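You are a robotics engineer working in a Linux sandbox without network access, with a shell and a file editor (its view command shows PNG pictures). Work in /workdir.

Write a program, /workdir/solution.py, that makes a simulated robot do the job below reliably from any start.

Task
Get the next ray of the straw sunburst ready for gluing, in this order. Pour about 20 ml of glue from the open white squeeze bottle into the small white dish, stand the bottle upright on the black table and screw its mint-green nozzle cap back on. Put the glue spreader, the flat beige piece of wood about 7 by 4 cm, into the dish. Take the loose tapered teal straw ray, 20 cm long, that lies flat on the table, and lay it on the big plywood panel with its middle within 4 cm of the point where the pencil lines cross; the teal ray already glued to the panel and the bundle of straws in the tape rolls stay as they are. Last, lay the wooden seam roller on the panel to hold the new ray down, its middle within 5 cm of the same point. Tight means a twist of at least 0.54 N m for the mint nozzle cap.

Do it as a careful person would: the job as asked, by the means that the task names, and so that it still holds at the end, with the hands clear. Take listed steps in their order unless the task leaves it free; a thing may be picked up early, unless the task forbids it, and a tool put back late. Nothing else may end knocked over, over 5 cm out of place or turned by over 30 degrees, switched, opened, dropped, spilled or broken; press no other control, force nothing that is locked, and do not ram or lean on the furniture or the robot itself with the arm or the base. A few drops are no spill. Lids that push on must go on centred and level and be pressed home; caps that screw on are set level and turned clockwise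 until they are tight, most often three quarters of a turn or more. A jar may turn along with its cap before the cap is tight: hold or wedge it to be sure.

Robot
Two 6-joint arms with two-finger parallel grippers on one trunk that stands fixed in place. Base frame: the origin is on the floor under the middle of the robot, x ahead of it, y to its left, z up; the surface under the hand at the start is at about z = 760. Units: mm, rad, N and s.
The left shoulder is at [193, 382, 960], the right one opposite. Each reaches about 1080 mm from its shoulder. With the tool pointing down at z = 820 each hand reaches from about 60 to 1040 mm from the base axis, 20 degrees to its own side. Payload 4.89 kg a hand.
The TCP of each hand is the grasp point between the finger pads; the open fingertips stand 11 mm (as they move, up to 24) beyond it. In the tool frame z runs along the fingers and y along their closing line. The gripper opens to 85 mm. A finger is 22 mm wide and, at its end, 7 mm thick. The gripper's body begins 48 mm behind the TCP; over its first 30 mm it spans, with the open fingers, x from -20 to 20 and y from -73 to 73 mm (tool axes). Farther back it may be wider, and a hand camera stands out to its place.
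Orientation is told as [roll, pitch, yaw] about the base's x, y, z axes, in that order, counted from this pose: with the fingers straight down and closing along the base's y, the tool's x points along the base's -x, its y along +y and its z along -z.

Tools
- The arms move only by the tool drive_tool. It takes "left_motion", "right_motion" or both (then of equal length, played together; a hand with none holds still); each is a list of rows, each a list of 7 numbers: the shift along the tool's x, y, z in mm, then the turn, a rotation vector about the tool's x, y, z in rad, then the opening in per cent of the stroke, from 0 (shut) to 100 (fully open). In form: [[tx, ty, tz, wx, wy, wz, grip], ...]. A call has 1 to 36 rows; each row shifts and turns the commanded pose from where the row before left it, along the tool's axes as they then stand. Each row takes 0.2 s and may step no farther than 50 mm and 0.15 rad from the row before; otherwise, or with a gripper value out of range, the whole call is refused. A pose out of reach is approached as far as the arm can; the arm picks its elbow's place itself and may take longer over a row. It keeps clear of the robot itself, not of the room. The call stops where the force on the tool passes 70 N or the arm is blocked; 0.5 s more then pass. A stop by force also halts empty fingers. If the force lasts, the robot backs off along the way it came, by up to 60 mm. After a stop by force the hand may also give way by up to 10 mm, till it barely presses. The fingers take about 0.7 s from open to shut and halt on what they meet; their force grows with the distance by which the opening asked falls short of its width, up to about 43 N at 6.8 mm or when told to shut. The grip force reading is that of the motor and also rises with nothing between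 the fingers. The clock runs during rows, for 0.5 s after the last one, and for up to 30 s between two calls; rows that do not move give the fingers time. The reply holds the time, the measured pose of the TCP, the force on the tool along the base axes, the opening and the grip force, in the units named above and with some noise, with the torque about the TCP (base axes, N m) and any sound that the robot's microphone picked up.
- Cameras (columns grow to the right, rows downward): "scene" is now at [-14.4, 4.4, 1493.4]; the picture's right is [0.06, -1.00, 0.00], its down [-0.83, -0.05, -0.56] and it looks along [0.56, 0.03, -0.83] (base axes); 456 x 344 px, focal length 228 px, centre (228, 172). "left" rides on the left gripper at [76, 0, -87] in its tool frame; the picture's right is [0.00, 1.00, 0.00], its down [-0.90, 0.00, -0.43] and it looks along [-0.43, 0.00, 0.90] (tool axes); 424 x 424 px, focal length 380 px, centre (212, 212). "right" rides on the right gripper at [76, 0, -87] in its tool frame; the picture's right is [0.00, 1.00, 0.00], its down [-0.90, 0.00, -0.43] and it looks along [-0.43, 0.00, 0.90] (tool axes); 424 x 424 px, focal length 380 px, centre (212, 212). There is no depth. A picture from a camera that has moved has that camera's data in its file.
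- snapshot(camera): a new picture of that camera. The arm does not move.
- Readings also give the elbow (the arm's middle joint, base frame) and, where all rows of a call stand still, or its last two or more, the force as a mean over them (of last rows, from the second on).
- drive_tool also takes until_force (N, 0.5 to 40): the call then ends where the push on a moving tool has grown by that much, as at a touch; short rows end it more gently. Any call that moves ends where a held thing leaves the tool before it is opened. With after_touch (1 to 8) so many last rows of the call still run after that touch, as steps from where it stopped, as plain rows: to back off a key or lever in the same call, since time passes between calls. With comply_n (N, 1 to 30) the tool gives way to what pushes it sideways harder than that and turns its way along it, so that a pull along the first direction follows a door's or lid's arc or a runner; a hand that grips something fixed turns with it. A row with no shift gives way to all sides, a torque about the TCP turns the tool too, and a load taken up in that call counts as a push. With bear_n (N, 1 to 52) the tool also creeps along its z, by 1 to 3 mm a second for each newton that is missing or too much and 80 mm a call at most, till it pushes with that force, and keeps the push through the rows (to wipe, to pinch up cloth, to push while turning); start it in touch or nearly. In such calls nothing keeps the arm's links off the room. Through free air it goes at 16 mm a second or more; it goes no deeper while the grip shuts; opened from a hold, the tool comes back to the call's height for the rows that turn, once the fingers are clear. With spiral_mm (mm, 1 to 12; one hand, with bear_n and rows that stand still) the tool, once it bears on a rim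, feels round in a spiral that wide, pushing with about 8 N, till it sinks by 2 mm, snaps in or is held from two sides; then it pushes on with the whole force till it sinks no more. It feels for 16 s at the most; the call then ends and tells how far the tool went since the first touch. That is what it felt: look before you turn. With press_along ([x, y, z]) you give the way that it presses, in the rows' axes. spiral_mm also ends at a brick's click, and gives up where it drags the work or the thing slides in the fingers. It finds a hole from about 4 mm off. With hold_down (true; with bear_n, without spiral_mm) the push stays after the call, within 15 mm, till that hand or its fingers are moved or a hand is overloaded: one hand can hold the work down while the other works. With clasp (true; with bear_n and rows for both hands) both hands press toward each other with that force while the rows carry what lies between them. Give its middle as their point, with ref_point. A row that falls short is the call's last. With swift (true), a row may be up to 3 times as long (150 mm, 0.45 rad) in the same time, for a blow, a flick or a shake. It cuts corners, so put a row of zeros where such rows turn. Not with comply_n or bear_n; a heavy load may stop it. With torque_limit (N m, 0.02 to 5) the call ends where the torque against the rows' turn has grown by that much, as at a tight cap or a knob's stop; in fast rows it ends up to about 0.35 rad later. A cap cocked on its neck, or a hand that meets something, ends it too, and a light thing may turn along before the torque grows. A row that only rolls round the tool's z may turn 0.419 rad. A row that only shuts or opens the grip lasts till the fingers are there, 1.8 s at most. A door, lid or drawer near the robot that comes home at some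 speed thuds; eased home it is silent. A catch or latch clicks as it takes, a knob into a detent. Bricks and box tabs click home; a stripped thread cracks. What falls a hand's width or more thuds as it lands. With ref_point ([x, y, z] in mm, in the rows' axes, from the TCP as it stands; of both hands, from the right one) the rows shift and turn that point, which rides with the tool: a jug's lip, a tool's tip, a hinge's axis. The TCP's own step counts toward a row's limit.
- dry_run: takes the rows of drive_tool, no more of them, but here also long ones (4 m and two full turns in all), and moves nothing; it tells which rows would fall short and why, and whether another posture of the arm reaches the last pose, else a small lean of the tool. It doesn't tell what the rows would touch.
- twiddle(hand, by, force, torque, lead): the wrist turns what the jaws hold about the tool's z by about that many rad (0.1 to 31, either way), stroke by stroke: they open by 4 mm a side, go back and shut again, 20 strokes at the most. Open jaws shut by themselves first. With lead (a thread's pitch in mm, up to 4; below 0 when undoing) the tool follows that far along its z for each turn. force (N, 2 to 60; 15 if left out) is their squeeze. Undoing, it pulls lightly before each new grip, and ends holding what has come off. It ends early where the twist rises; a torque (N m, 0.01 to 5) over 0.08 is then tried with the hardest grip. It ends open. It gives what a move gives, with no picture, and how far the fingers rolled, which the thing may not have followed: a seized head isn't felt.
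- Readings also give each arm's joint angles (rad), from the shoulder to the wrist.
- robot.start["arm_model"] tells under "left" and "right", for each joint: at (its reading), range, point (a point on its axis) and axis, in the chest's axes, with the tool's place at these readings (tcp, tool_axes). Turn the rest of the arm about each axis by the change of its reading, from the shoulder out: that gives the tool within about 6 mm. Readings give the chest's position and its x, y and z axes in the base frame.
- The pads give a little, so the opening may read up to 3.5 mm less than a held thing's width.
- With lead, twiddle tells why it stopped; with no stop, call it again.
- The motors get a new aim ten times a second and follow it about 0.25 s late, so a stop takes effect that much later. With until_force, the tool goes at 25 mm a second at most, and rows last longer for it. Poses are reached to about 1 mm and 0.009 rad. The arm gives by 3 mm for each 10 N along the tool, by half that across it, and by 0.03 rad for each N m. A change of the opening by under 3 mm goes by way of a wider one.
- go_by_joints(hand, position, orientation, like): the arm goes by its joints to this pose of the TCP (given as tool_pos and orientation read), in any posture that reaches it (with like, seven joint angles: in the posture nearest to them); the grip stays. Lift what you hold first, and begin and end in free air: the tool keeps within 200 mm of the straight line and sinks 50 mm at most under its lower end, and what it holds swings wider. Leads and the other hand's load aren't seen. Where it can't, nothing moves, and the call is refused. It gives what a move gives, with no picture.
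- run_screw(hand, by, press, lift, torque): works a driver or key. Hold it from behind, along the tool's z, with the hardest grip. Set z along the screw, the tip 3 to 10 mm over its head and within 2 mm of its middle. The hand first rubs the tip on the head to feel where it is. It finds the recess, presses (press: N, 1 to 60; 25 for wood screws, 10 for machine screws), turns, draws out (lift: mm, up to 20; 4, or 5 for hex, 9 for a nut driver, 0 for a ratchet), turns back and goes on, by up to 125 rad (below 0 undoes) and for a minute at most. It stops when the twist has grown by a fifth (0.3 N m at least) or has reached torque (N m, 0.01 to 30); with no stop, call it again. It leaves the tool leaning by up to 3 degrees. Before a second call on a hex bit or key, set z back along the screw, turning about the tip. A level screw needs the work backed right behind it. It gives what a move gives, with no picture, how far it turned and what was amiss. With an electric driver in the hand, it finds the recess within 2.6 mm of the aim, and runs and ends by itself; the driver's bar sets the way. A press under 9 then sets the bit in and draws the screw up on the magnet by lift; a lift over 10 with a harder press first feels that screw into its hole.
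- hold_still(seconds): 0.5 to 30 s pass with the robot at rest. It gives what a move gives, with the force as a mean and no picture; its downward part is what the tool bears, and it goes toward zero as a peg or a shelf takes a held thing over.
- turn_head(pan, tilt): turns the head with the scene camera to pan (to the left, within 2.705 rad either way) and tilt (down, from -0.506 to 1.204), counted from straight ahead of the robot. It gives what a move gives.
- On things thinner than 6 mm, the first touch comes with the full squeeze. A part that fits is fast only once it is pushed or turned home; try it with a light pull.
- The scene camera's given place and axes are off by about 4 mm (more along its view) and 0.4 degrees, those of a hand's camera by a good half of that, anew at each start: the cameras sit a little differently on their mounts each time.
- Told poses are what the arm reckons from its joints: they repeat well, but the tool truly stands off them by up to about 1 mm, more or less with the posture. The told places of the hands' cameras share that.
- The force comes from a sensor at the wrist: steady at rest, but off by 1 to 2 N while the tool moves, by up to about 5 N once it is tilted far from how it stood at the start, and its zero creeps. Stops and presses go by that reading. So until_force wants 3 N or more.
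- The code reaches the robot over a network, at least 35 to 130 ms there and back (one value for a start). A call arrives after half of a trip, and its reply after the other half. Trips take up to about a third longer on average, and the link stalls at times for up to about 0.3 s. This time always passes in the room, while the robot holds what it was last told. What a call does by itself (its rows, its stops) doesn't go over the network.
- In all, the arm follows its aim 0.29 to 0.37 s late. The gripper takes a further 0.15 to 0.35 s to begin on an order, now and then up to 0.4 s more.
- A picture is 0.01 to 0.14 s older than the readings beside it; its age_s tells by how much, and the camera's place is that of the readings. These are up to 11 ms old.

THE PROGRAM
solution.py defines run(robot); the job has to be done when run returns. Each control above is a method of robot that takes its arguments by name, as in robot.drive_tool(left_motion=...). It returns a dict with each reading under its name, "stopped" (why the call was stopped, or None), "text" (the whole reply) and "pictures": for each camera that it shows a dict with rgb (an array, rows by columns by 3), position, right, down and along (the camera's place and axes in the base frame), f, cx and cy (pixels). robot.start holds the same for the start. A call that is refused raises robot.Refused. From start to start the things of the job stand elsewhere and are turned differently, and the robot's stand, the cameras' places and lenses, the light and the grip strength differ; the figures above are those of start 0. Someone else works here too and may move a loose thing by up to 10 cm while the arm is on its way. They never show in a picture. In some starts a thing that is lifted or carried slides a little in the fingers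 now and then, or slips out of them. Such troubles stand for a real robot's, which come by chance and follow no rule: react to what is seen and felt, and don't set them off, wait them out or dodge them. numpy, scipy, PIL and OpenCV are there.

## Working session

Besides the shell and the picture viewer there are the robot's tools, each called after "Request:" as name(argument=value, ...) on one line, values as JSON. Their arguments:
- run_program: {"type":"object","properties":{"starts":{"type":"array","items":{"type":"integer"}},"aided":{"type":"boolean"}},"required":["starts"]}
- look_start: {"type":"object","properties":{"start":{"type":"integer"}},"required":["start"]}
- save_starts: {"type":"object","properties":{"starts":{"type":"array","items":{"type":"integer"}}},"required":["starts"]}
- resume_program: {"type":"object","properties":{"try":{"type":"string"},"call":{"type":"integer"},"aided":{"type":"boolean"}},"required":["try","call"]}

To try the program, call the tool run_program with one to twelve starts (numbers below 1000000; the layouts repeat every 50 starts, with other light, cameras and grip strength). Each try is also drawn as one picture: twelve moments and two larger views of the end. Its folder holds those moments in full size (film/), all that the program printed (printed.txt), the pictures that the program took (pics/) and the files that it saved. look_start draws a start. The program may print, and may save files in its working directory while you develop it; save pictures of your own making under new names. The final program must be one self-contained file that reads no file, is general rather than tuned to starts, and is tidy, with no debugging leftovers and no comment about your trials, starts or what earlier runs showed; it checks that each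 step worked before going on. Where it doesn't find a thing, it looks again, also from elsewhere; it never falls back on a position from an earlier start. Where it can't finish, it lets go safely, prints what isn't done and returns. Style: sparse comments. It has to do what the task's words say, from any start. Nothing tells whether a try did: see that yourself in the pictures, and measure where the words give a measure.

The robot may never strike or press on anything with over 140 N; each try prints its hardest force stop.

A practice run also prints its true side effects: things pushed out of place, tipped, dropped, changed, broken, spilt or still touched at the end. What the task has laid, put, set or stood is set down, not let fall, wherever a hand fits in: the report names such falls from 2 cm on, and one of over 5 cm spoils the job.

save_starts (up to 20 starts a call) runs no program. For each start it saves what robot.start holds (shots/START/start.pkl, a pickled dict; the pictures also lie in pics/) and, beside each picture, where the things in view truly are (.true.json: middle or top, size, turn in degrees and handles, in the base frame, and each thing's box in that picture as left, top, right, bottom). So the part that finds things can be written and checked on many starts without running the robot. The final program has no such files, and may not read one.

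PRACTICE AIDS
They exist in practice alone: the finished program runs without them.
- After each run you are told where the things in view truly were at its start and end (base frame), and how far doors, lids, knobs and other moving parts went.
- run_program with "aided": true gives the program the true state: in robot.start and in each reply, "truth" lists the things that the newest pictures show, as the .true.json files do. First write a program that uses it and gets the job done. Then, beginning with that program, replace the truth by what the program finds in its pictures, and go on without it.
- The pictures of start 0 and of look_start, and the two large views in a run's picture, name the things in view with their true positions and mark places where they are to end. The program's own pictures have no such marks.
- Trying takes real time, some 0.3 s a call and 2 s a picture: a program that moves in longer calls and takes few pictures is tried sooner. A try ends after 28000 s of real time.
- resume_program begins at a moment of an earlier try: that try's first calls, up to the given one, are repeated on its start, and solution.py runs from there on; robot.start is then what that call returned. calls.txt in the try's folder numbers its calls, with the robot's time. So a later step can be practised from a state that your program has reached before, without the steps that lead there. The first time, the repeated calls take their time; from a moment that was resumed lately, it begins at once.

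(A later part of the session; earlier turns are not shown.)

Request:
run_program(starts=[343,344,345,348,349,378])

```text
start 343: the program ran to its end; ended at 455 s after 255 calls; force stops 0; side effects: none; picture: runs/040_start343/film.png
truly, at the start (base frame, mm): white glue bottle middle [522.0, 529.0, 833.0], turned 57.0 degrees; white glue dish middle [765.0, 557.0, 774.0], turned -19.0 degrees; black work table top [760.0, 150.0, 760.0], turned 90.0 degrees; veneer glue spreader middle [826.0, 444.0, 762.0], turned -146.0 degrees; cut teal ray middle [600.0, -180.0, 760.0], its own corners [[700.0, -184.0, 760.0], [500.0, -171.0, 760.0], [500.0, -180.0, 760.0], [700.0, -185.0, 760.0]], 100% lying open; pencilled plywood panel middle [699.0, 149.0, 765.0], turned 135.0 degrees; wooden seam roller middle [780.0, -41.0, 773.0], turned 135.0 degrees; veneer slip middle [584.0, -66.0, 760.0], turned 92.0 degrees; seam roller wheel middle [738.0, -92.0, 775.0], turned to -1.4 degrees (shut 0.0, open 360.0); press hand wheel middle [591.0, 885.0, 1016.0], turned to 0.0 degrees (shut 0.0, open 2088.0); masking tape roll middle [850.0, -160.0, 886.0], turned 70.0 degrees; red glue brush middle [570.0, 625.0, 764.0], turned 6.0 degrees; masking tape roll middle [656.0, 390.0, 814.0], turned -70.0 degrees; masking tape roll middle [851.0, -158.0, 850.0], turned -30.0 degrees; long teal straw middle [875.0, -182.0, 889.0], its own corners [[814.0, -170.0, 761.0], [949.0, -209.0, 1008.0], [952.0, -201.0, 1008.0], [817.0, -162.0, 760.0]], 91% lying open; straw sliver middle [654.0, 389.0, 787.0], its own corners [[674.0, 356.0, 760.0], [632.0, 418.0, 817.0], [635.0, 420.0, 817.0], [677.0, 358.0, 760.0]], 100% lying open
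truly, at the end (base frame, mm): white glue bottle middle [500.0, 212.0, 833.0], turned -24.0 degrees; white glue dish middle [765.0, 557.0, 774.0], turned -18.0 degrees; black work table top [760.0, 150.0, 760.0], turned 90.0 degrees; veneer glue spreader middle [765.0, 557.0, 776.0], turned 180.0 degrees; cut teal ray middle [702.0, 128.0, 769.0], its own corners [[766.0, 205.0, 769.0], [640.0, 50.0, 769.0], [634.0, 56.0, 769.0], [765.0, 206.0, 769.0]], 100% lying open; pencilled plywood panel middle [699.0, 149.0, 765.0], turned 135.0 degrees; wooden seam roller middle [717.0, 135.0, 783.0], turned -39.0 degrees; mint nozzle cap middle [500.0, 212.0, 919.0], turned -13.0 degrees; seam roller wheel middle [754.0, 190.0, 784.0], turned to -0.6 degrees (shut 0.0, open 360.0); white straightedge middle [672.0, 280.0, 773.0], turned 90.0 degrees; masking tape roll middle [656.0, 390.0, 814.0], turned -70.0 degrees; masking tape roll middle [656.0, 389.0, 778.0], turned 160.0 degrees; masking tape roll middle [850.0, -160.0, 886.0], turned 70.0 degrees; long teal straw middle [877.0, -150.0, 884.0], its own corners [[823.0, -142.0, 760.0], [944.0, -167.0, 1001.0], [944.0, -159.0, 1001.0], [823.0, -134.0, 761.0]], 82% lying open; masking tape roll middle [851.0, -158.0, 850.0], turned -30.0 degrees; long teal straw middle [884.0, -163.0, 892.0], its own corners [[814.0, -151.0, 760.0], [972.0, -187.0, 1011.0], [974.0, -179.0, 1011.0], [816.0, -143.0, 760.0]], 93% lying open
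truly, parts that move: seam roller wheel turns from 0 (shut) to 360 (open) degrees: -1.4 at the start, -2 to -0.6 on the way, -0.6 at the end; press hand wheel turns from 0 (shut) to 2088 (open) degrees: 0 at the start, 0 to 0 on the way, 0 at the end; press platen slides from 0 (shut) to 58 (open) mm: 0 at the start, 0 to 0 on the way, 0 at the end
All done.

start 344: the program ran to its end; ended at 473 s after 253 calls; force stops 0; side effects: none; picture: runs/040_start344/film.png
truly, at the start (base frame, mm): white glue bottle middle [468.0, 564.0, 833.0], turned -167.0 degrees; white glue dish middle [687.0, 659.0, 774.0], turned -155.0 degrees; black work table top [710.0, 250.0, 760.0], turned 90.0 degrees; veneer glue spreader middle [801.0, 573.0, 762.0], turned -92.0 degrees; cut teal ray middle [550.0, -80.0, 760.0], its own corners [[650.0, -84.0, 760.0], [450.0, -71.0, 760.0], [450.0, -80.0, 760.0], [650.0, -85.0, 760.0]], 100% lying open; pencilled plywood panel middle [649.0, 249.0, 765.0], turned 135.0 degrees; wooden seam roller middle [730.0, 59.0, 773.0], turned 135.0 degrees; mint nozzle cap middle [460.0, 470.0, 786.0], turned 90.0 degrees; masking tape roll middle [606.0, 490.0, 814.0], turned -70.0 degrees; masking tape roll middle [800.0, -60.0, 886.0], turned 70.0 degrees; veneer slip middle [534.0, 34.0, 760.0], turned 92.0 degrees; straw sliver middle [604.0, 489.0, 787.0], its own corners [[623.0, 456.0, 760.0], [582.0, 518.0, 817.0], [585.0, 521.0, 817.0], [627.0, 459.0, 760.0]], 100% lying open; seam roller wheel middle [688.0, 8.0, 775.0], turned to -1.4 degrees (shut 0.0, open 360.0); masking tape roll middle [606.0, 489.0, 778.0], turned 160.0 degrees; long teal straw middle [827.0, -50.0, 884.0], its own corners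 [[773.0, -42.0, 760.0], [894.0, -67.0, 1001.0], [894.0, -59.0, 1001.0], [773.0, -34.0, 761.0]], 82% lying open; long teal straw middle [825.0, -82.0, 889.0], its own corners [[764.0, -70.0, 761.0], [899.0, -109.0, 1008.0], [902.0, -101.0, 1008.0], [767.0, -62.0, 760.0]], 91% lying open
truly, at the end (base frame, mm): white glue bottle middle [452.0, 314.0, 833.0], turned 121.0 degrees; white glue dish middle [687.0, 659.0, 774.0], turned -155.0 degrees; black work table top [710.0, 250.0, 760.0], turned 90.0 degrees; veneer glue spreader middle [686.0, 660.0, 776.0], turned -180.0 degrees; cut teal ray middle [664.0, 238.0, 769.0], its own corners [[728.0, 314.0, 769.0], [603.0, 158.0, 769.0], [596.0, 164.0, 769.0], [727.0, 315.0, 769.0]], 100% lying open; pencilled plywood panel middle [649.0, 249.0, 765.0], turned 135.0 degrees; wooden seam roller middle [668.0, 234.0, 783.0], turned -40.0 degrees; mint nozzle cap middle [452.0, 314.0, 919.0], turned 9.0 degrees; seam roller wheel middle [706.0, 289.0, 784.0], turned to -0.5 degrees (shut 0.0, open 360.0); white straightedge middle [622.0, 380.0, 773.0], turned 90.0 degrees; masking tape roll middle [606.0, 490.0, 814.0], turned -70.0 degrees; masking tape roll middle [606.0, 489.0, 778.0], turned 160.0 degrees; masking tape roll middle [800.0, -60.0, 886.0], turned 70.0 degrees; long teal straw middle [827.0, -50.0, 884.0], its own corners [[773.0, -42.0, 760.0], [894.0, -67.0, 1001.0], [894.0, -59.0, 1001.0], [773.0, -34.0, 761.0]], 82% lying open; masking tape roll middle [801.0, -57.0, 850.0], turned -30.0 degrees; long teal straw middle [834.0, -62.0, 892.0], its own corners [[764.0, -50.0, 760.0], [923.0, -87.0, 1011.0], [924.0, -78.0, 1011.0], [766.0, -42.0, 760.0]], 93% lying open
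truly, parts that move: seam roller wheel turns from 0 (shut) to 360 (open) degrees: -1.4 at the start, -1.9 to -0.5 on the way, -0.5 at the end; press hand wheel turns from 0 (shut) to 2088 (open) degrees: 0 at the start, 0 to 0 on the way, 0 at the end; press platen slides from 0 (shut) to 58 (open) mm: 0 at the start, 0 to 0 on the way, 0 at the end
All done.

start 345: the program ran to its end; ended at 490 s after 279 calls; force stops 0; side effects: none; picture: runs/040_start345/film.png
truly, at the start (base frame, mm): white glue bottle middle [568.0, 573.0, 833.0], turned -89.0 degrees; white glue dish middle [720.0, 600.0, 774.0], turned 90.0 degrees; black work table top [760.0, 200.0, 760.0], turned 90.0 degrees; veneer glue spreader middle [833.0, 547.0, 762.0], turned -98.0 degrees; cut teal ray middle [600.0, -130.0, 760.0], its own corners [[700.0, -134.0, 760.0], [500.0, -121.0, 760.0], [500.0, -130.0, 760.0], [700.0, -135.0, 760.0]], 100% lying open; pencilled plywood panel middle [699.0, 199.0, 765.0], turned 135.0 degrees; wooden seam roller middle [780.0, 9.0, 773.0], turned 135.0 degrees; mint nozzle cap middle [510.0, 420.0, 786.0], turned 90.0 degrees; veneer slip middle [584.0, -16.0, 760.0], turned 92.0 degrees; masking tape roll middle [656.0, 440.0, 814.0], turned -70.0 degrees; red glue brush middle [570.0, 675.0, 764.0], turned 6.0 degrees; masking tape roll middle [656.0, 439.0, 778.0], turned 160.0 degrees; seam roller wheel middle [738.0, -42.0, 775.0], turned to -1.4 degrees (shut 0.0, open 360.0); white straightedge middle [672.0, 330.0, 773.0], turned 90.0 degrees
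truly, at the end (base frame, mm): white glue bottle middle [502.0, 263.0, 833.0], turned -115.0 degrees; white glue dish middle [720.0, 600.0, 774.0], turned 90.0 degrees; black work table top [760.0, 200.0, 760.0], turned 90.0 degrees; veneer glue spreader middle [719.0, 601.0, 776.0], turned 180.0 degrees; cut teal ray middle [705.0, 193.0, 769.0], its own corners [[768.0, 271.0, 769.0], [638.0, 119.0, 769.0], [645.0, 113.0, 769.0], [769.0, 270.0, 769.0]], 100% lying open; pencilled plywood panel middle [699.0, 199.0, 765.0], turned 135.0 degrees; wooden seam roller middle [706.0, 187.0, 783.0], turned -40.0 degrees; mint nozzle cap middle [502.0, 263.0, 919.0], turned 8.0 degrees; seam roller wheel middle [743.0, 242.0, 784.0], turned to -4.3 degrees (shut 0.0, open 360.0); white straightedge middle [672.0, 330.0, 773.0], turned 90.0 degrees; masking tape roll middle [656.0, 440.0, 814.0], turned -70.0 degrees; masking tape roll middle [656.0, 439.0, 778.0], turned 160.0 degrees; masking tape roll middle [850.0, -110.0, 886.0], turned 70.0 degrees; long teal straw middle [877.0, -100.0, 884.0], its own corners [[823.0, -92.0, 760.0], [944.0, -117.0, 1001.0], [944.0, -109.0, 1001.0], [823.0, -84.0, 761.0]], 82% lying open; masking tape roll middle [851.0, -107.0, 850.0], turned -30.0 degrees; long teal straw middle [884.0, -112.0, 892.0], its own corners [[814.0, -100.0, 760.0], [973.0, -137.0, 1011.0], [974.0, -128.0, 1011.0], [816.0, -92.0, 760.0]], 93% lying open
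truly, parts that move: seam roller wheel turns from 0 (shut) to 360 (open) degrees: -1.4 at the start, -4.7 to -1.4 on the way, -4.3 at the end; press platen slides from 0 (shut) to 58 (open) mm: 0 at the start, 0 to 0 on the way, 0 at the end; press hand wheel turns from 0 (shut) to 2088 (open) degrees: 0 at the start, 0 to 0 on the way, 0 at the end
All done.

start 348: the program ran to its end; ended at 740 s after 371 calls; force stops 0; side effects: none; picture: runs/040_start348/film.png
truly, at the start (base frame, mm): white glue bottle middle [609.0, 574.0, 833.0], turned 110.0 degrees; white glue dish middle [720.0, 600.0, 774.0], turned 90.0 degrees; black work table top [760.0, 200.0, 760.0], turned 90.0 degrees; veneer glue spreader middle [836.0, 556.0, 762.0], turned 60.0 degrees; cut teal ray middle [600.0, -130.0, 760.0], its own corners [[700.0, -134.0, 760.0], [500.0, -121.0, 760.0], [500.0, -130.0, 760.0], [700.0, -135.0, 760.0]], 100% lying open; pencilled plywood panel middle [699.0, 199.0, 765.0], turned 135.0 degrees; wooden seam roller middle [780.0, 9.0, 773.0], turned 135.0 degrees; veneer slip middle [584.0, -16.0, 760.0], turned 92.0 degrees; masking tape roll middle [656.0, 440.0, 814.0], turned -70.0 degrees; seam roller wheel middle [738.0, -42.0, 775.0], turned to -1.4 degrees (shut 0.0, open 360.0); mint nozzle cap middle [510.0, 420.0, 786.0], turned 90.0 degrees; red glue brush middle [570.0, 675.0, 764.0], turned 6.0 degrees; straw sliver middle [654.0, 439.0, 787.0], its own corners [[674.0, 406.0, 760.0], [632.0, 468.0, 817.0], [635.0, 470.0, 817.0], [677.0, 408.0, 760.0]], 100% lying open; masking tape roll middle [656.0, 439.0, 778.0], turned 160.0 degrees; masking tape roll middle [850.0, -110.0, 886.0], turned 70.0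 degrees; straw sliver middle [675.0, 446.0, 761.0], its own corners [[687.0, 424.0, 760.0], [669.0, 470.0, 760.0], [664.0, 468.0, 760.0], [681.0, 422.0, 760.0]], 100% lying open
truly, at the end (base frame, mm): white glue bottle middle [502.0, 263.0, 833.0], turned 63.0 degrees; white glue dish middle [720.0, 600.0, 774.0], turned 90.0 degrees; black work table top [760.0, 200.0, 760.0], turned 90.0 degrees; veneer glue spreader middle [720.0, 600.0, 775.0], turned 0.0 degrees; pencilled plywood panel middle [699.0, 199.0, 765.0], turned 135.0 degrees; wooden seam roller middle [780.0, 9.0, 773.0], turned 135.0 degrees; mint nozzle cap middle [502.0, 263.0, 919.0], turned -3.0 degrees; red glue brush middle [570.0, 675.0, 764.0], turned 6.0 degrees
truly, parts that move: seam roller wheel turns from 0 (shut) to 360 (open) degrees: -1.4 at the start, -1.4 to -1.4 on the way, -1.4 at the end; press platen slides from 0 (shut) to 58 (open) mm: 0 at the start, 0 to 0 on the way, 0 at the end; press hand wheel turns from 0 (shut) to 2088 (open) degrees: 0 at the start, 0 to 0 on the way, 0 at the end
Trouble: the ray does not lie at the cross.
Trouble: the ray does not lie at the cross.
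Trouble: the ray was not found.
Trouble: there is no way to move the roller.
Not done: lay the ray; lay the roller on the ray.

start 349: the program ran to its end; ended at 511 s after 273 calls; force stops 0; side effects: none; picture: runs/040_start349/film.png
truly, at the start (base frame, mm): white glue bottle middle [471.0, 509.0, 833.0], turned -124.0 degrees; white glue dish middle [721.0, 544.0, 774.0], turned -157.0 degrees; black work table top [710.0, 150.0, 760.0], turned 90.0 degrees; veneer glue spreader middle [760.0, 430.0, 762.0], turned 90.0 degrees; cut teal ray middle [550.0, -180.0, 760.0], its own corners [[650.0, -184.0, 760.0], [450.0, -171.0, 760.0], [450.0, -180.0, 760.0], [650.0, -185.0, 760.0]], 100% lying open; pencilled plywood panel middle [649.0, 149.0, 765.0], turned 135.0 degrees; wooden seam roller middle [730.0, -41.0, 773.0], turned 135.0 degrees; mint nozzle cap middle [460.0, 370.0, 786.0], turned 90.0 degrees; masking tape roll middle [606.0, 390.0, 814.0], turned -70.0 degrees; straw sliver middle [604.0, 389.0, 787.0], its own corners [[624.0, 356.0, 760.0], [582.0, 418.0, 817.0], [585.0, 420.0, 817.0], [627.0, 358.0, 760.0]], 100% lying open; masking tape roll middle [606.0, 389.0, 778.0], turned 160.0 degrees; red glue brush middle [520.0, 625.0, 764.0], turned 6.0 degrees; veneer slip middle [534.0, -66.0, 760.0], turned 92.0 degrees; straw sliver middle [625.0, 396.0, 761.0], its own corners [[637.0, 374.0, 760.0], [619.0, 420.0, 760.0], [614.0, 418.0, 760.0], [631.0, 372.0, 760.0]], 100% lying open; white straightedge middle [622.0, 280.0, 773.0], turned 90.0 degrees; seam roller wheel middle [688.0, -92.0, 775.0], turned to -1.4 degrees (shut 0.0, open 360.0)
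truly, at the end (base frame, mm): white glue bottle middle [459.0, 214.0, 833.0], turned 170.0 degrees; white glue dish middle [721.0, 544.0, 774.0], turned -157.0 degrees; black work table top [710.0, 150.0, 760.0], turned 90.0 degrees; veneer glue spreader middle [721.0, 544.0, 776.0], turned 59.0 degrees; cut teal ray middle [664.0, 136.0, 769.0], its own corners [[729.0, 212.0, 769.0], [602.0, 58.0, 769.0], [595.0, 64.0, 769.0], [728.0, 212.0, 769.0]], 100% lying open; pencilled plywood panel middle [649.0, 149.0, 765.0], turned 135.0 degrees; wooden seam roller middle [674.0, 137.0, 783.0], turned -38.0 degrees; mint nozzle cap middle [459.0, 214.0, 919.0], turned -9.0 degrees; seam roller wheel middle [710.0, 193.0, 784.0], turned to -3.3 degrees (shut 0.0, open 360.0); white straightedge middle [622.0, 280.0, 773.0], turned 90.0 degrees; masking tape roll middle [606.0, 390.0, 814.0], turned -70.0 degrees; masking tape roll middle [606.0, 389.0, 778.0], turned 160.0 degrees; masking tape roll middle [800.0, -160.0, 886.0], turned 70.0 degrees; long teal straw middle [827.0, -150.0, 884.0], its own corners [[773.0, -142.0, 760.0], [894.0, -167.0, 1001.0], [894.0, -159.0, 1001.0], [773.0, -134.0, 761.0]], 82% lying open; masking tape roll middle [801.0, -158.0, 850.0], turned -30.0 degrees; long teal straw middle [834.0, -163.0, 892.0], its own corners [[764.0, -151.0, 760.0], [922.0, -187.0, 1011.0], [924.0, -179.0, 1011.0], [766.0, -143.0, 760.0]], 93% lying open
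truly, parts that move: seam roller wheel turns from 0 (shut) to 360 (open) degrees: -1.4 at the start, -3.6 to -1.4 on the way, -3.3 at the end; press hand wheel turns from 0 (shut) to 2088 (open) degrees: 0 at the start, 0 to 0 on the way, 0 at the end; press platen slides from 0 (shut) to 58 (open) mm: 0 at the start, 0 to 0 on the way, 0 at the end
All done.

start 378: the program ran to its end; ended at 499 s after 266 calls; force stops 0; side effects: none; picture: runs/040_start378/film.png
truly, at the start (base frame, mm): white glue bottle middle [601.0, 649.0, 833.0], turned 0.0 degrees; white glue dish middle [787.0, 649.0, 774.0], turned -174.0 degrees; black work table top [810.0, 250.0, 760.0], turned 90.0 degrees; veneer glue spreader middle [823.0, 536.0, 762.0], turned 131.0 degrees; cut teal ray middle [650.0, -80.0, 760.0], its own corners [[750.0, -84.0, 760.0], [550.0, -71.0, 760.0], [550.0, -80.0, 760.0], [750.0, -85.0, 760.0]], 100% lying open; pencilled plywood panel middle [749.0, 249.0, 765.0], turned 135.0 degrees; wooden seam roller middle [830.0, 59.0, 773.0], turned 135.0 degrees; mint nozzle cap middle [560.0, 470.0, 786.0], turned 90.0 degrees; masking tape roll middle [706.0, 490.0, 814.0], turned -70.0 degrees; masking tape roll middle [706.0, 489.0, 778.0], turned 160.0 degrees; veneer slip middle [634.0, 34.0, 760.0], turned 92.0 degrees; red glue brush middle [620.0, 725.0, 764.0], turned 6.0 degrees; straw sliver middle [725.0, 496.0, 761.0], its own corners [[737.0, 474.0, 760.0], [719.0, 520.0, 760.0], [714.0, 518.0, 760.0], [731.0, 472.0, 760.0]], 100% lying open; white straightedge middle [722.0, 380.0, 773.0], turned 90.0 degrees
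truly, at the end (base frame, mm): white glue bottle middle [553.0, 314.0, 833.0], turned -112.0 degrees; white glue dish middle [787.0, 649.0, 774.0], turned -174.0 degrees; black work table top [810.0, 250.0, 760.0], turned 90.0 degrees; cut teal ray middle [750.0, 247.0, 769.0], its own corners [[812.0, 326.0, 769.0], [685.0, 171.0, 769.0], [692.0, 166.0, 769.0], [813.0, 325.0, 769.0]], 100% lying open; pencilled plywood panel middle [749.0, 249.0, 765.0], turned 135.0 degrees; wooden seam roller middle [754.0, 244.0, 783.0], turned -38.0 degrees; mint nozzle cap middle [553.0, 314.0, 919.0], turned 13.0 degrees; seam roller wheel middle [790.0, 300.0, 784.0], turned to -1.6 degrees (shut 0.0, open 360.0); white straightedge middle [722.0, 380.0, 773.0], turned 90.0 degrees; masking tape roll middle [706.0, 490.0, 814.0], turned -70.0 degrees; masking tape roll middle [706.0, 489.0, 778.0], turned 160.0 degrees; masking tape roll middle [900.0, -60.0, 886.0], turned 70.0 degrees; long teal straw middle [927.0, -50.0, 884.0], its own corners [[873.0, -42.0, 760.0], [994.0, -67.0, 1001.0], [994.0, -59.0, 1001.0], [873.0, -34.0, 761.0]], 82% lying open; masking tape roll middle [901.0, -58.0, 850.0], turned -30.0 degrees; long teal straw middle [934.0, -63.0, 892.0], its own corners [[864.0, -51.0, 760.0], [1022.0, -87.0, 1011.0], [1024.0, -79.0, 1011.0], [866.0, -43.0, 760.0]], 93% lying open; masking tape roll middle [899.0, -62.0, 814.0], turned -130.0 degrees
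truly, parts that move: press hand wheel turns from 0 (shut) to 2088 (open) degrees: 0 at the start, 0 to 0 on the way, 0 at the end; press platen slides from 0 (shut) to 58 (open) mm: 0 at the start, 0 to 0 on the way, 0 at the end; seam roller wheel turns from 0 (shut) to 360 (open) degrees: -1.4 at the start, -2 to -1.4 on the way, -1.6 at the end
All done.
```

```bash
cd /workdir && md5sum solution.py; ls runs/040_start348/pics | grep png | tail -62 | tr '\n' ' '; echo; sed -n 205,270p runs/040_start348/calls.txt | tr '\n' ';'
```

```text
0e8c7b185fdab7816cc398fcbc8dded9  solution.py
129_right.png 131_right.png 135_left.png 136_right.png 138_right.png 140_right.png 142_right.png 144_right.png 146_right.png 148_right.png 152_left.png 153_right.png 158_right.png 173_left.png 176_left.png 179_left.png 183_left.png 234_left.png 236_left.png 238_left.png 240_left.png 248_left.png 254_left.png 257_right.png 261_right.png 263_right.png 265_right.png 271_right.png 287_right.png 297_left.png 307_left.png 309_left.png 316_right.png 320_left.png 322_left.png 325_right.png 336_left.png 346_left.png 348_left.png 355_right.png 359_left.png 361_left.png 363_left.png 365_left.png 367_left.png 370_right.png 373_right.png 375_right.png 379_left.png 381_left.png 384_right.png 386_right.png 390_left.png 392_left.png 394_left.png 396_left.png 401_right.png 403_right.png 405_right.png 408_right.png 410_right.png 412_right.png 
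205 364.1 s snapshot;206 365.6 s drive_tool;207 365.8 s snapshot;208 368.5 s drive_tool;209 368.6 s snapshot;210 370.0 s drive_tool;211 372.9 s drive_tool;212 373.8 s drive_tool;213 375.1 s drive_tool;214 376.7 s drive_tool;215 380.0 s drive_tool;216 380.1 s snapshot;217 381.6 s drive_tool;218 382.9 s drive_tool;219 385.1 s drive_tool;220 387.2 s drive_tool;221 388.6 s drive_tool;222 388.7 s snapshot;223 391.9 s drive_tool;224 398.4 s drive_tool;225 398.5 s snapshot;226 399.9 s drive_tool;227 402.4 s drive_tool;228 402.6 s snapshot;229 407.0 s drive_tool;230 407.1 s snapshot;231 410.2 s drive_tool;232 410.3 s snapshot;233 412.4 s drive_tool;234 414.6 s drive_tool;235 418.1 s drive_tool;236 419.4 s drive_tool;237 421.2 s drive_tool;238 421.3 s snapshot;239 425.0 s drive_tool;240 426.9 s drive_tool;241 428.3 s drive_tool;242 429.8 s drive_tool;243 434.9 s drive_tool;244 436.9 s drive_tool;245 442.6 s drive_tool;246 444.3 s drive_tool;247 446.2 s drive_tool;248 447.6 s drive_tool;249 449.5 s drive_tool;250 451.4 s drive_tool;251 455.2 s drive_tool;252 455.3 s snapshot;253 457.2 s drive_tool;254 463.3 s drive_tool;255 468.6 s drive_tool;256 470.6 s drive_tool;257 472.7 s drive_tool;258 477.6 s drive_tool;259 478.9 s drive_tool;260 480.5 s drive_tool;261 480.6 s snapshot;262 482.1 s drive_tool;263 485.4 s drive_tool;264 488.0 s drive_tool;265 490.1 s drive_tool;266 492.8 s drive_tool;267 494.1 s drive_tool;268 496.0 s drive_tool;269 498.2 s drive_tool;270 498.3 s snapshot;
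```

View /workdir/runs/040_start348/film.png

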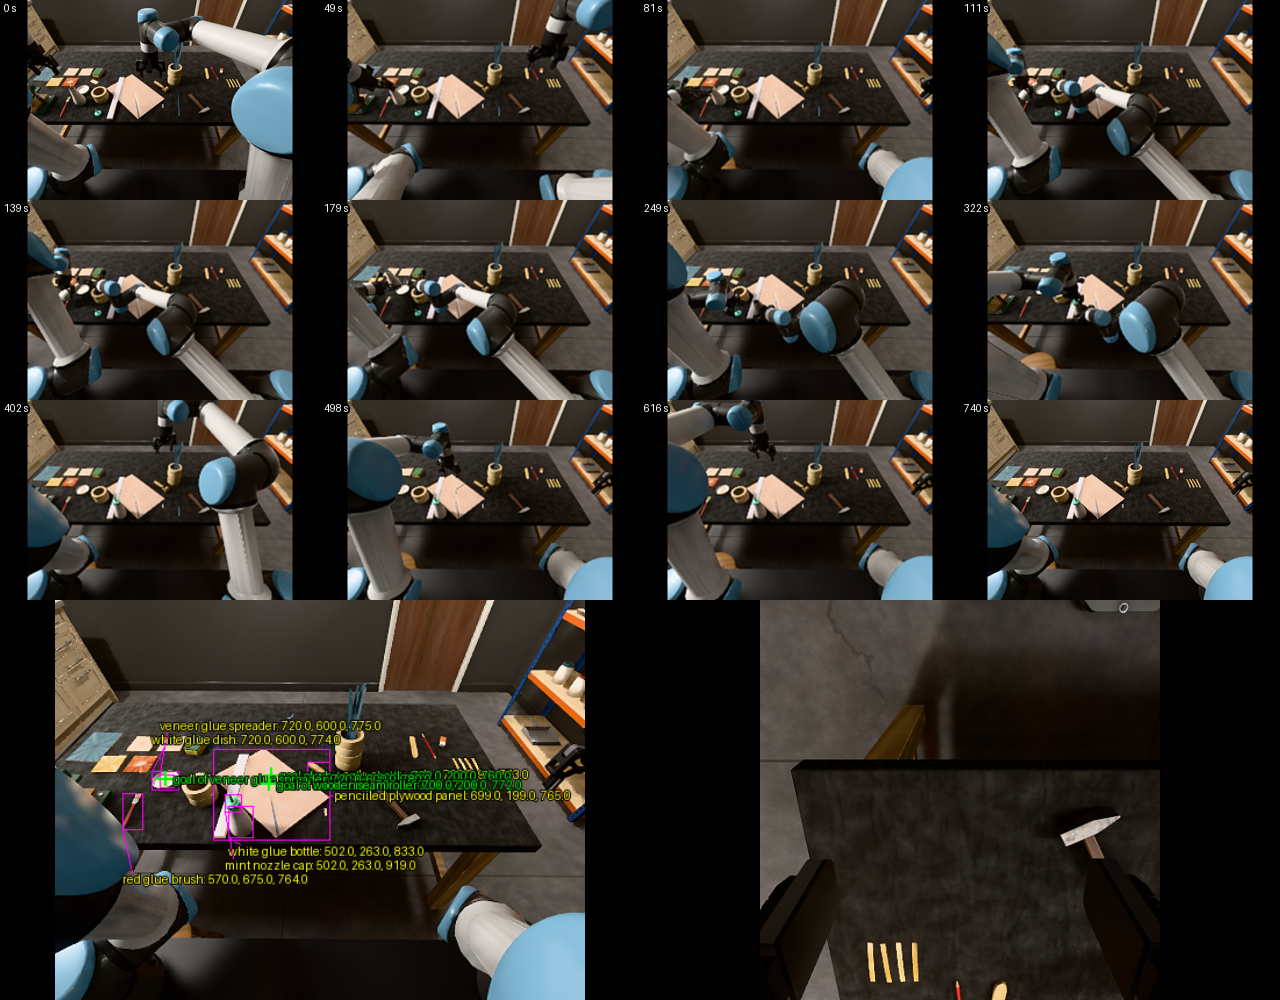

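```bash
cd /workdir; ls runs/040_start348 runs/040_start348/pics | head -150; cat runs/040_start348/printed.txt
```

```text
runs/040_start348:
calls.txt
film
film.png
pics
printed.txt
solution.py

runs/040_start348/pics:
000_left.json
000_left.png
000_right.json
000_right.png
000_scene.json
000_scene.png
002_right.json
002_right.png
004_right.json
004_right.png
007_left.json
007_left.png
010_left.json
010_left.png
012_left.json
012_left.png
015_left.json
015_left.png
030_left.json
030_left.png
032_left.json
032_left.png
036_left.json
036_left.png
041_left.json
041_left.png
045_right.json
045_right.png
048_left.json
048_left.png
050_left.json
050_left.png
051_right.json
051_right.png
054_right.json
054_right.png
056_right.json
056_right.png
058_right.json
058_right.png
060_right.json
060_right.png
062_right.json
062_right.png
064_right.json
064_right.png
067_right.json
067_right.png
069_right.json
069_right.png
071_right.json
071_right.png
073_right.json
073_right.png
075_right.json
075_right.png
077_right.json
077_right.png
080_right.json
080_right.png
082_right.json
082_right.png
084_right.json
084_right.png
086_right.json
086_right.png
088_right.json
088_right.png
090_right.json
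090_right.png
092_right.json
092_right.png
095_right.json
095_right.png
097_right.json
097_right.png
099_right.json
099_right.png
101_right.json
101_right.png
103_right.json
103_right.png
105_right.json
105_right.png
107_right.json
107_right.png
110_right.json
110_right.png
112_right.json
112_right.png
114_right.json
114_right.png
116_right.json
116_right.png
118_right.json
118_right.png
120_right.json
120_right.png
122_right.json
122_right.png
125_right.json
125_right.png
127_right.json
127_right.png
129_right.json
129_right.png
131_right.json
131_right.png
135_left.json
135_left.png
136_right.json
136_right.png
138_right.json
138_right.png
140_right.json
140_right.png
142_right.json
142_right.png
144_right.json
144_right.png
146_right.json
146_right.png
148_right.json
148_right.png
152_left.json
152_left.png
153_right.json
153_right.png
158_right.json
158_right.png
173_left.json
173_left.png
176_left.json
176_left.png
179_left.json
179_left.png
183_left.json
183_left.png
234_left.json
234_left.png
236_left.json
Trouble: the ray does not lie at the cross.
Trouble: the ray does not lie at the cross.
Trouble: the ray was not found.
Trouble: there is no way to move the roller.
Not done: lay the ray; lay the roller on the ray.
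```

```bash
cd /workdir; cat src/f_flat.py
```

```text
HOVER = 120.0
OVERHANG = 42.0
EDGE_REACH = (-170.0, -95.0)  # the stretch of the table's edge where the right hand can lie flat
SPREADER_ROOM = [box(-38, 38, 20), box(-14, 14, 43)]  # with the open fingers beside it
RELEASE_HEIGHT = 23.0  # of the spreader's top; the fingertips stay just out of the glue


class Pinch:
    """How a flat thing is gripped from above."""

    def __init__(self, along, height, gap, opening, widths, length, rolls):
        self.along, self.height, self.gap, self.opening = along, height, gap, opening
        self.widths, self.rolls = widths, deg(rolls)
        self.load = [((x, 0, 15), 15) for x in np.linspace(-length, length, 4)]

    def pose(self, xy, angle, flip, lean, roll):
        R = tool(angle + flip, lean, roll)
        point = at(xy, TABLE + self.height) + self.along * heading(angle)
        return point + R[:, 2] * (TABLE + tip_depth(R, self.opening) - point[2]) / R[2, 2], R


PINCHES = {'spreader': Pinch(0, 2, 0.3, 48, (27, 36), 30, [0]),
           'roller': Pinch(-8, 13, 1.5, 42, (17, 29), 75, [0, 7, -7, 14, -14])}


def ray_pose(point, angle, roll):
    """The right hand with its pads on the ray's faces; at a right angle of roll the ray lies flat."""
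    R = tool(angle, deg(20), -roll)
    return point - 17 * R[:, 2], R


def ray_press(xy, angle, level=TABLE):
    """Where to press on the ray to slide it."""
    return at(xy, level) - 25 * heading(angle)


def drag(hand, start, end, spin=0.0):
    """Presses the shut fingertips on a flat thing at start and slides it to end, turning it by spin."""
    R = hand.pose()[1]
    hand.asked = 0
    hand.go((start + 45 * UP, R), step=15)
    hand.feel(-35 * UP)
    hand.drive(hand.steps([(at(end, hand.pose()[0][2]), turn('z', spin) @ R)], 7, 0.05), bear_n=4)
    hand.shift(25 * UP, step=12)


class Layout:
    """The spreader, the ray and the roller."""

    def __init__(self, bench):
        self.bench = bench
        self.cross = self.laid = self.dish_view = None
        self.pushed_from = []

    def plan_pinch(self, name, goals, failed):
        """The hand, its tilt and the goal that leave most room and tilt least."""
        bench, pinch = self.bench, PINCHES[name]

        @functools.cache
        def strain(hand, tilt, goal):
            p, R = pinch.pose(*(bench.places[name] if goal is None else goals[goal]), *tilt)
            return bench.strain(hand, [(p, R), (p + 45 * UP, R), (p - HOVER * R[:, 2], R)],
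                                but=['dish'] if goal is not None else [])

        def cost(option):
            hand, tilt, goal = option
            start = strain(hand, tilt, None) + 60 * abs(tilt[1]) + 250 * abs(tilt[2]) + 15 * (hand is bench.right)
            start += 40 * sum((hand, tilt) == grip and norm(xy - bench.places[name][0]) < 15 for xy, grip in failed)
            return start + strain(hand, tilt, goal) + 0.1 * goal if np.isfinite(start) else start

        tilts = itertools.product((0, np.pi), deg([0, 12, -12, 24, -24, 36, -36]), pinch.rolls)
        hand, tilt, goal = cheapest(list(itertools.product(bench.hands.values(), tilts, range(len(goals)))),
                                    cost, f'move the {name}')
        return hand, tilt, goals[goal]

    def pick_up(self, name, goals):
        """Pinches a flat thing from above; returns the hand, its tilt and the goal."""
        bench, pinch, failed = self.bench, PINCHES[name], []
        for _ in range(5):
            xy, angle = bench.find(name)
            bench.map_tall_things()
            hand, tilt, goal = self.plan_pinch(name, goals, failed)
            failed.append((xy, (hand, tilt)))
            p, R = pinch.pose(xy, angle, *tilt)
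            bench.take_turn(hand.name).asked = STROKE
            bench.approach(hand, p - HOVER * R[:, 2], R)
            score, now, facing = bench.match(name, hand.look(), xy, 36, angle)
            if abs(tilt[1]) > deg(15):
                # A slanting view tells little about the place along the thing.
                along = heading(facing)[:2]
                now = now + np.clip((xy - now) @ along, -28, 28) * along
            if score < 0.8 * SHAPES[name].enough or norm(now - xy) > 15 or abs(facing - angle) > deg(10):
                continue
            p, R = pinch.pose(now, facing, *tilt)
            hand.asked = pinch.opening
            hand.go((p + 35 * UP, R))
            hand.feel(-50 * UP)
            if -3.5 < hand.pose()[0][2] - p[2] < PANEL_TOP - TABLE + 3.5:
                hand.shift((pinch.gap + max(tip_depth(R, pinch.widths[0]) - tip_depth(R, pinch.opening), 0)) * UP)
                if hand.take(*pinch.widths):
                    hand.shift(42 * UP, step=12)
                    return hand, tilt, goal
                hand.release(pinch.opening)
            hand.go((p + 45 * UP, R), (p - HOVER * R[:, 2], R))
        raise Trouble(f'the {name} could not be picked up')

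    @contextlib.contextmanager
    def following(self, hand, name):
        """Moves a held thing's known place along with the hand, in case it slips out on the way."""
        (xy, angle), (p0, R0) = self.bench.places[name], hand.pose()
        try:
            yield
        finally:
            p, R = hand.pose()
            self.bench.places[name] = (p + R @ R0.T @ (at(xy, TABLE) - p0))[:2], bearing(R @ R0.T @ heading(angle))

    def bring(self, name, goals):
        """Picks a flat thing up and holds it over one of the goals; returns the hand and that goal."""
        hand, tilt, goal = self.pick_up(name, goals)
        p, R = PINCHES[name].pose(*goal, *tilt)
        with self.following(hand, name):
            self.bench.carry(hand, p + 45 * UP, R, PINCHES[name].load, ['dish'] if name == 'spreader' else [])
        return hand, goal

    def leave(self, hand, name, goal):
        if not hand.holds():
            raise Trouble(f'the {name} slipped out')
        self.bench.places[name] = goal
        hand.release(PINCHES[name].opening - 4)
        p, R = hand.pose()
        hand.go((p + 45 * UP, R), (p + 45 * UP - 70 * R[:, 2], R), step=20)

    def push_spreader(self, strokes, height):
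        """Moves the shut fingertips, so high over the table, along the best of the strokes (start, end, cost)."""
        bench, hand = self.bench, self.bench.take_turn('left')
        bench.map_tall_things()
        options = [(at(start, TABLE + fingertip(0)), at(end, TABLE + fingertip(0)), tool(bearing(end - start) + yaw),
                    cost + 25 * sum(norm(start - other) < 25 for other in self.pushed_from))
                   for start, end, cost in strokes for yaw in deg([90, -90, 0, 180])]
        start, end, R, _ = cheapest(options, lambda option: option[3] + bench.strain(
            hand, [(p, option[2]) for p in option[:2]], but=['dish']), 'push the spreader')
        self.pushed_from.append(start[:2])
        hand.asked = 0
        bench.approach(hand, start + HOVER * UP, R)
        hand.go((start + 45 * UP, R), step=15)
        if hand.feel(-50 * UP) and hand.pose()[0][2] < start[2] + 3:
            hand.shift(height * UP)
            hand.feel(end - start, force=5, step=5)
            bench.places['spreader'] = (hand.pose()[0] + 0.35 * (end - start))[:2], 0.0
        hand.shift(45 * UP + 0.05 * (start - end), step=12)

    def spreader_in_dish(self):
        """Whether it lies in the dish, after pushing it in or away where it is on or by the rim."""
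        bench = self.bench
        for _ in range(6):
            dish, last = bench.places['dish'][0], bench.places['spreader'][0]
            view = bench.look_at(bench.take_turn('left'), dish)
            dish = bench.places['dish'][0] if bench.spot('dish', view, dish, 120) else dish
            if norm(last - dish) > 30 and bench.spot('spreader', view, last, 100):
                points, angle = bench.places['spreader']
                if min(distance_to(part, points, angle, dish) for part in SPREADER_ROOM) > DISH_RADIUS:
                    return False
            else:
                points = new_at_rim(view, self.dish_view, dish)
                if points is None:
                    return norm(last - dish) < DISH_RADIUS + 15
            offsets = np.atleast_2d(points) - dish
            out = heading(bearing(offsets.mean(0)))[:2]
            across = np.array([-out[1], out[0]])
            only_end_juts = (offsets @ out).max() < 72 and 15 < np.ptp(offsets @ across) < 46
            if only_end_juts:
                self.push_spreader([(dish + 88 * out, dish + 38 * out, 0)], DISH_HEIGHT + 3)
                continue
            middle = dish + max(offsets.mean(0) @ out, DISH_RADIUS + 21) * out
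            grid = plane(middle, 160, 4.0)(TABLE)
            cramped = np.maximum(40 - bench.bare_room([view], grid), 0)
            self.push_spreader([(middle - 55 * way, middle + 25 * way,
                                 2 * look_up(cramped, grid, middle + np.outer([50, 75, 100], way)).sum())
                                for way in (across, -across)], 0.7)
        raise Trouble('the spreader could not be got clear of the rim')

    def place_spreader(self):
        bench = self.bench
        if self.dish_view is not None and 'spreader' in bench.places and self.spreader_in_dish():
            return
        dish = bench.find('dish')[0]
        self.dish_view = self.dish_view or bench.look_at(bench.take_turn('left'), dish)
        hand, goal = self.bring('spreader', [(dish, angle) for angle in deg(np.arange(0, 360, 30))])
        # Rim and spreader are measured in one picture, so the camera's own error drops out.
        view, (p, R) = hand.look(), hand.pose()
        angle, top = bearing(-R[:, 0]), at(dish, TABLE + 3.7 + p[2] - hand.taken_at[0][2])
        middle, share = fit_rim(view, dish, angle + np.pi, 3)
        if share < 0.55:
            raise Trouble('the dish is gone from its place')
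        hand.shift(at(middle - held_spreader(view, top, angle), TABLE + RELEASE_HEIGHT - top[2]), step=8)
        self.leave(hand, 'spreader', goal)
        if not self.spreader_in_dish():
            raise Trouble('the spreader does not lie in the dish')

    def cross_lines(self):
        """Finds the pencil cross and the heading for the new ray, which keeps it off the glued one."""
        bench = self.bench
        for swing in (0, 1, -1):
            view = bench.look_at(bench.take_turn('right'), bench.panel[0], 200, swing)
            self.cross = pencil_cross(view, *bench.panel)
            if self.cross is not None:
                break
        else:
            self.cross = bench.panel[0]
        grid = plane(self.cross, 70, 2.0)(PANEL_TOP)
        glued = (grid[view.surely('bluer', grid) > 0.5][:, :2] - self.cross).sum(0)
        angle = wrap(2 * bench.panel[1]) / 2
        aside = heading(angle + np.pi / 2)[:2]
        return self.cross - 17 * np.copysign(1, aside @ glued) * aside, angle

    def clear_ray(self):
        """Lays the roller aside if it lies on the ray or in its way to the table's edge; returns the ray's place."""
        bench = self.bench
        for _ in range(4):
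            roller, ray = bench.find('roller'), bench.find('ray')
            tip = ray[0] + 100 * heading(ray[1])[:2]
            line = np.linspace(tip, (bench.edge, np.clip(ray[0][1], *EDGE_REACH)), 30)
            if min(distance_to(part, *roller, line).min() for part in ROLLER_OUTLINE) > 25:
                return ray
            views = [bench.look_at(bench.right, ray[0] + shift) for shift in ((60, -100), (150, 120))]
            grid = plane(ray[0] + (100, 0), 300, 4.0)(TABLE)
            room, spots = bench.bare_room(views, grid), []
            for xy, angle in itertools.product(grid[::4, ::4, :2].reshape(-1, 2), deg(np.arange(0, 180, 22.5))):
                body = xy + np.linspace(-72, 72, 7)[:, None] * heading(angle)[:2]
                free = look_up(room, grid, body).min()
                if free > 28 and body[:, 0].min() > bench.edge + 110 and norm(body[:, None] - line, axis=2).min() > 70:
                    spots.append((0.1 * norm(xy - bench.panel[0]) - min(free, 45), xy, angle))
            spots.sort(key=lambda spot: spot[0])
            hand, goal = self.bring('roller', [(xy, a + flip) for _, xy, a in spots[:15] for flip in (0, np.pi)])
            hand.feel(-55 * UP, force=3.5)
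            self.leave(hand, 'roller', goal)
        raise Trouble('the roller could not be moved off the ray')

    def slide_ray_out(self):
        """Slides the ray till its wide end juts over the table's edge; returns its place."""
        bench, hand = self.bench, self.bench.take_turn('right')
        xy, angle = bench.places['ray']
        for _ in range(6):
            angle = wrap(angle)
            hand.asked = STROKE
            bench.approach(hand, ray_press(xy, angle) + HOVER * UP, tool(np.clip(angle, -1, 2)))
            score, now, facing = bench.match('ray', hand.look(), xy, 30, angle)
            if score < 0.7 * SHAPES['ray'].enough or norm(now - xy) > 25:
                xy, angle = bench.find('ray', hand)
                continue
            lane = np.clip(now[1], *EDGE_REACH)
            if abs(now[0] - 100 - bench.edge + OVERHANG) < 8 and abs(now[1] - lane) < 15 and abs(facing) < deg(5):
                return now, facing
            spin = np.clip(deg(1) - facing, -1, 1)
            angle = facing + spin
            xy = np.array([bench.edge - OVERHANG + 100, lane]) if abs(angle) < 0.1 else now
            drag(hand, ray_press(now, facing), ray_press(xy, angle), spin)
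            bench.places['ray'] = xy, angle
        raise Trouble("the ray could not be slid to the table's edge")

    def move_ray(self):
        """Takes the ray by its jutting end and lays it on the panel."""
        bench, hand = self.bench, self.bench.right
        xy, angle = bench.places['ray'] = self.slide_ray_out()
        point = at(xy, TABLE) - 84 * heading(angle)
        p, R = ray_pose(point, angle, deg(90))
        hand.asked = 30
        hand.travel((p - 42 * R[:, 2] + 130 * UP, R))
        hand.go((p - 42 * R[:, 2], R), step=25)
        hand.go((p, R), step=14)
        if not hand.take(0.3, 3):
            raise Trouble('the ray was not gripped')
        with self.following(hand, 'ray'):
            # On edge, the ray carries its own weight without bending.
            hand.go(*(ray_pose(point + 6 * UP, angle, roll) for roll in deg([80, 65, 50, 35, 20, 8])), angle=0.07)
            hand.shift(55 * UP, step=10)
            middle, angle = self.laid
            point = at(middle, PANEL_TOP) - 84 * heading(angle)
            p, R = ray_pose(point + 50 * UP, angle, deg(8))
            bench.map_tall_things()
            bench.carry(hand, p, R, [(R.T @ (point + 50 * UP + u * heading(angle) - p), 8) for u in (60, 120, 180)])
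            hand.go(ray_pose(point + 22 * UP, angle, deg(25)), step=10, angle=0.07)
            hand.feel(-25 * UP, force=3.5, step=3)
        hand.release(14)
        hand.shift(-50 * hand.pose()[1][:, 2], step=10)

    def lay_ray(self):
        bench, hand = self.bench, self.bench.right
        if self.cross is None:
            self.laid = self.cross_lines()
        if distance_to(PANEL_OUTLINE, *bench.panel, ray_press(*self.clear_ray())) > -10:
            self.move_ray()
        for _ in range(4):
            near = bench.places['ray'][0]
            score, xy, angle = ON_PANEL['ray'].match(bench.look_at(bench.take_turn(hand.name), near, 200), near, 50)
            seen, hand = score >= ON_PANEL['ray'].enough, bench.left
            if seen and norm(xy - self.cross) < 30:
                self.laid = xy, angle
                return
            if seen:
                start = ray_press(xy, angle, PANEL_TOP)
                bench.approach(bench.take_turn('left'), start + HOVER * UP, tool(self.laid[1]))
                drag(hand, start, ray_press(*self.laid), np.clip(wrap(self.laid[1] - angle), -1, 1))
                bench.places['ray'] = self.laid
        raise Trouble('the ray does not lie at the cross')

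    def lay_roller(self):
        xy, angle = self.laid
        along = heading(angle)[:2]
        middle = xy + ((self.cross - xy) @ along) * along
        hand, goal = self.bring('roller', [(middle, angle), (middle, angle + np.pi)])
        hand.feel(-55 * UP, force=3.5)
        self.leave(hand, 'roller', goal)
        score, xy, _ = ON_PANEL['roller'].match(self.bench.look_at(hand, self.cross, 200), middle, 45)
        if score < ON_PANEL['roller'].enough or norm(xy - self.cross) > 42:
            raise Trouble('the roller does not lie at the cross')
```

```bash
cd /workdir; ls runs/040_start348/pics/*.png | sed 's/.*\///' | tail -50 | tr '\n' ' '; sed -n 236,275p runs/040_start348/calls.txt | cut -c1-260; python3 - <<'E'
from PIL import Image
fs=['265_right','271_right','287_right','297_left','307_left','309_left']
im=Image.new('RGB',(424*3,424*2))
for i,f in enumerate(fs):
    im.paste(Image.open(f'runs/040_start348/pics/{f}.png'),(424*(i%3),424*(i//3)))
im.save('tmp.png')
E
```

```text
158_right.png 173_left.png 176_left.png 179_left.png 183_left.png 234_left.png 236_left.png 238_left.png 240_left.png 248_left.png 254_left.png 257_right.png 261_right.png 263_right.png 265_right.png 271_right.png 287_right.png 297_left.png 307_left.png 309_left.png 316_right.png 320_left.png 322_left.png 325_right.png 336_left.png 346_left.png 348_left.png 355_right.png 359_left.png 361_left.png 363_left.png 365_left.png 367_left.png 370_right.png 373_right.png 375_right.png 379_left.png 381_left.png 384_right.png 386_right.png 390_left.png 392_left.png 394_left.png 396_left.png 401_right.png 403_right.png 405_right.png 408_right.png 410_right.png 412_right.png 236 419.4 s drive_tool
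237 421.2 s drive_tool
238 421.3 s snapshot
239 425.0 s drive_tool
240 426.9 s drive_tool
241 428.3 s drive_tool
242 429.8 s drive_tool
243 434.9 s drive_tool
244 436.9 s drive_tool
245 442.6 s drive_tool
246 444.3 s drive_tool
247 446.2 s drive_tool
248 447.6 s drive_tool
249 449.5 s drive_tool
250 451.4 s drive_tool
251 455.2 s drive_tool
252 455.3 s snapshot
253 457.2 s drive_tool
254 463.3 s drive_tool
255 468.6 s drive_tool
256 470.6 s drive_tool
257 472.7 s drive_tool
258 477.6 s drive_tool
259 478.9 s drive_tool
260 480.5 s drive_tool
261 480.6 s snapshot
262 482.1 s drive_tool
263 485.4 s drive_tool
264 488.0 s drive_tool
265 490.1 s drive_tool
266 492.8 s drive_tool
267 494.1 s drive_tool
268 496.0 s drive_tool
269 498.2 s drive_tool
270 498.3 s snapshot
271 499.6 s drive_tool
272 499.7 s snapshot
273 501.0 s drive_tool
274 502.6 s drive_tool
275 503.9 s drive_tool
```

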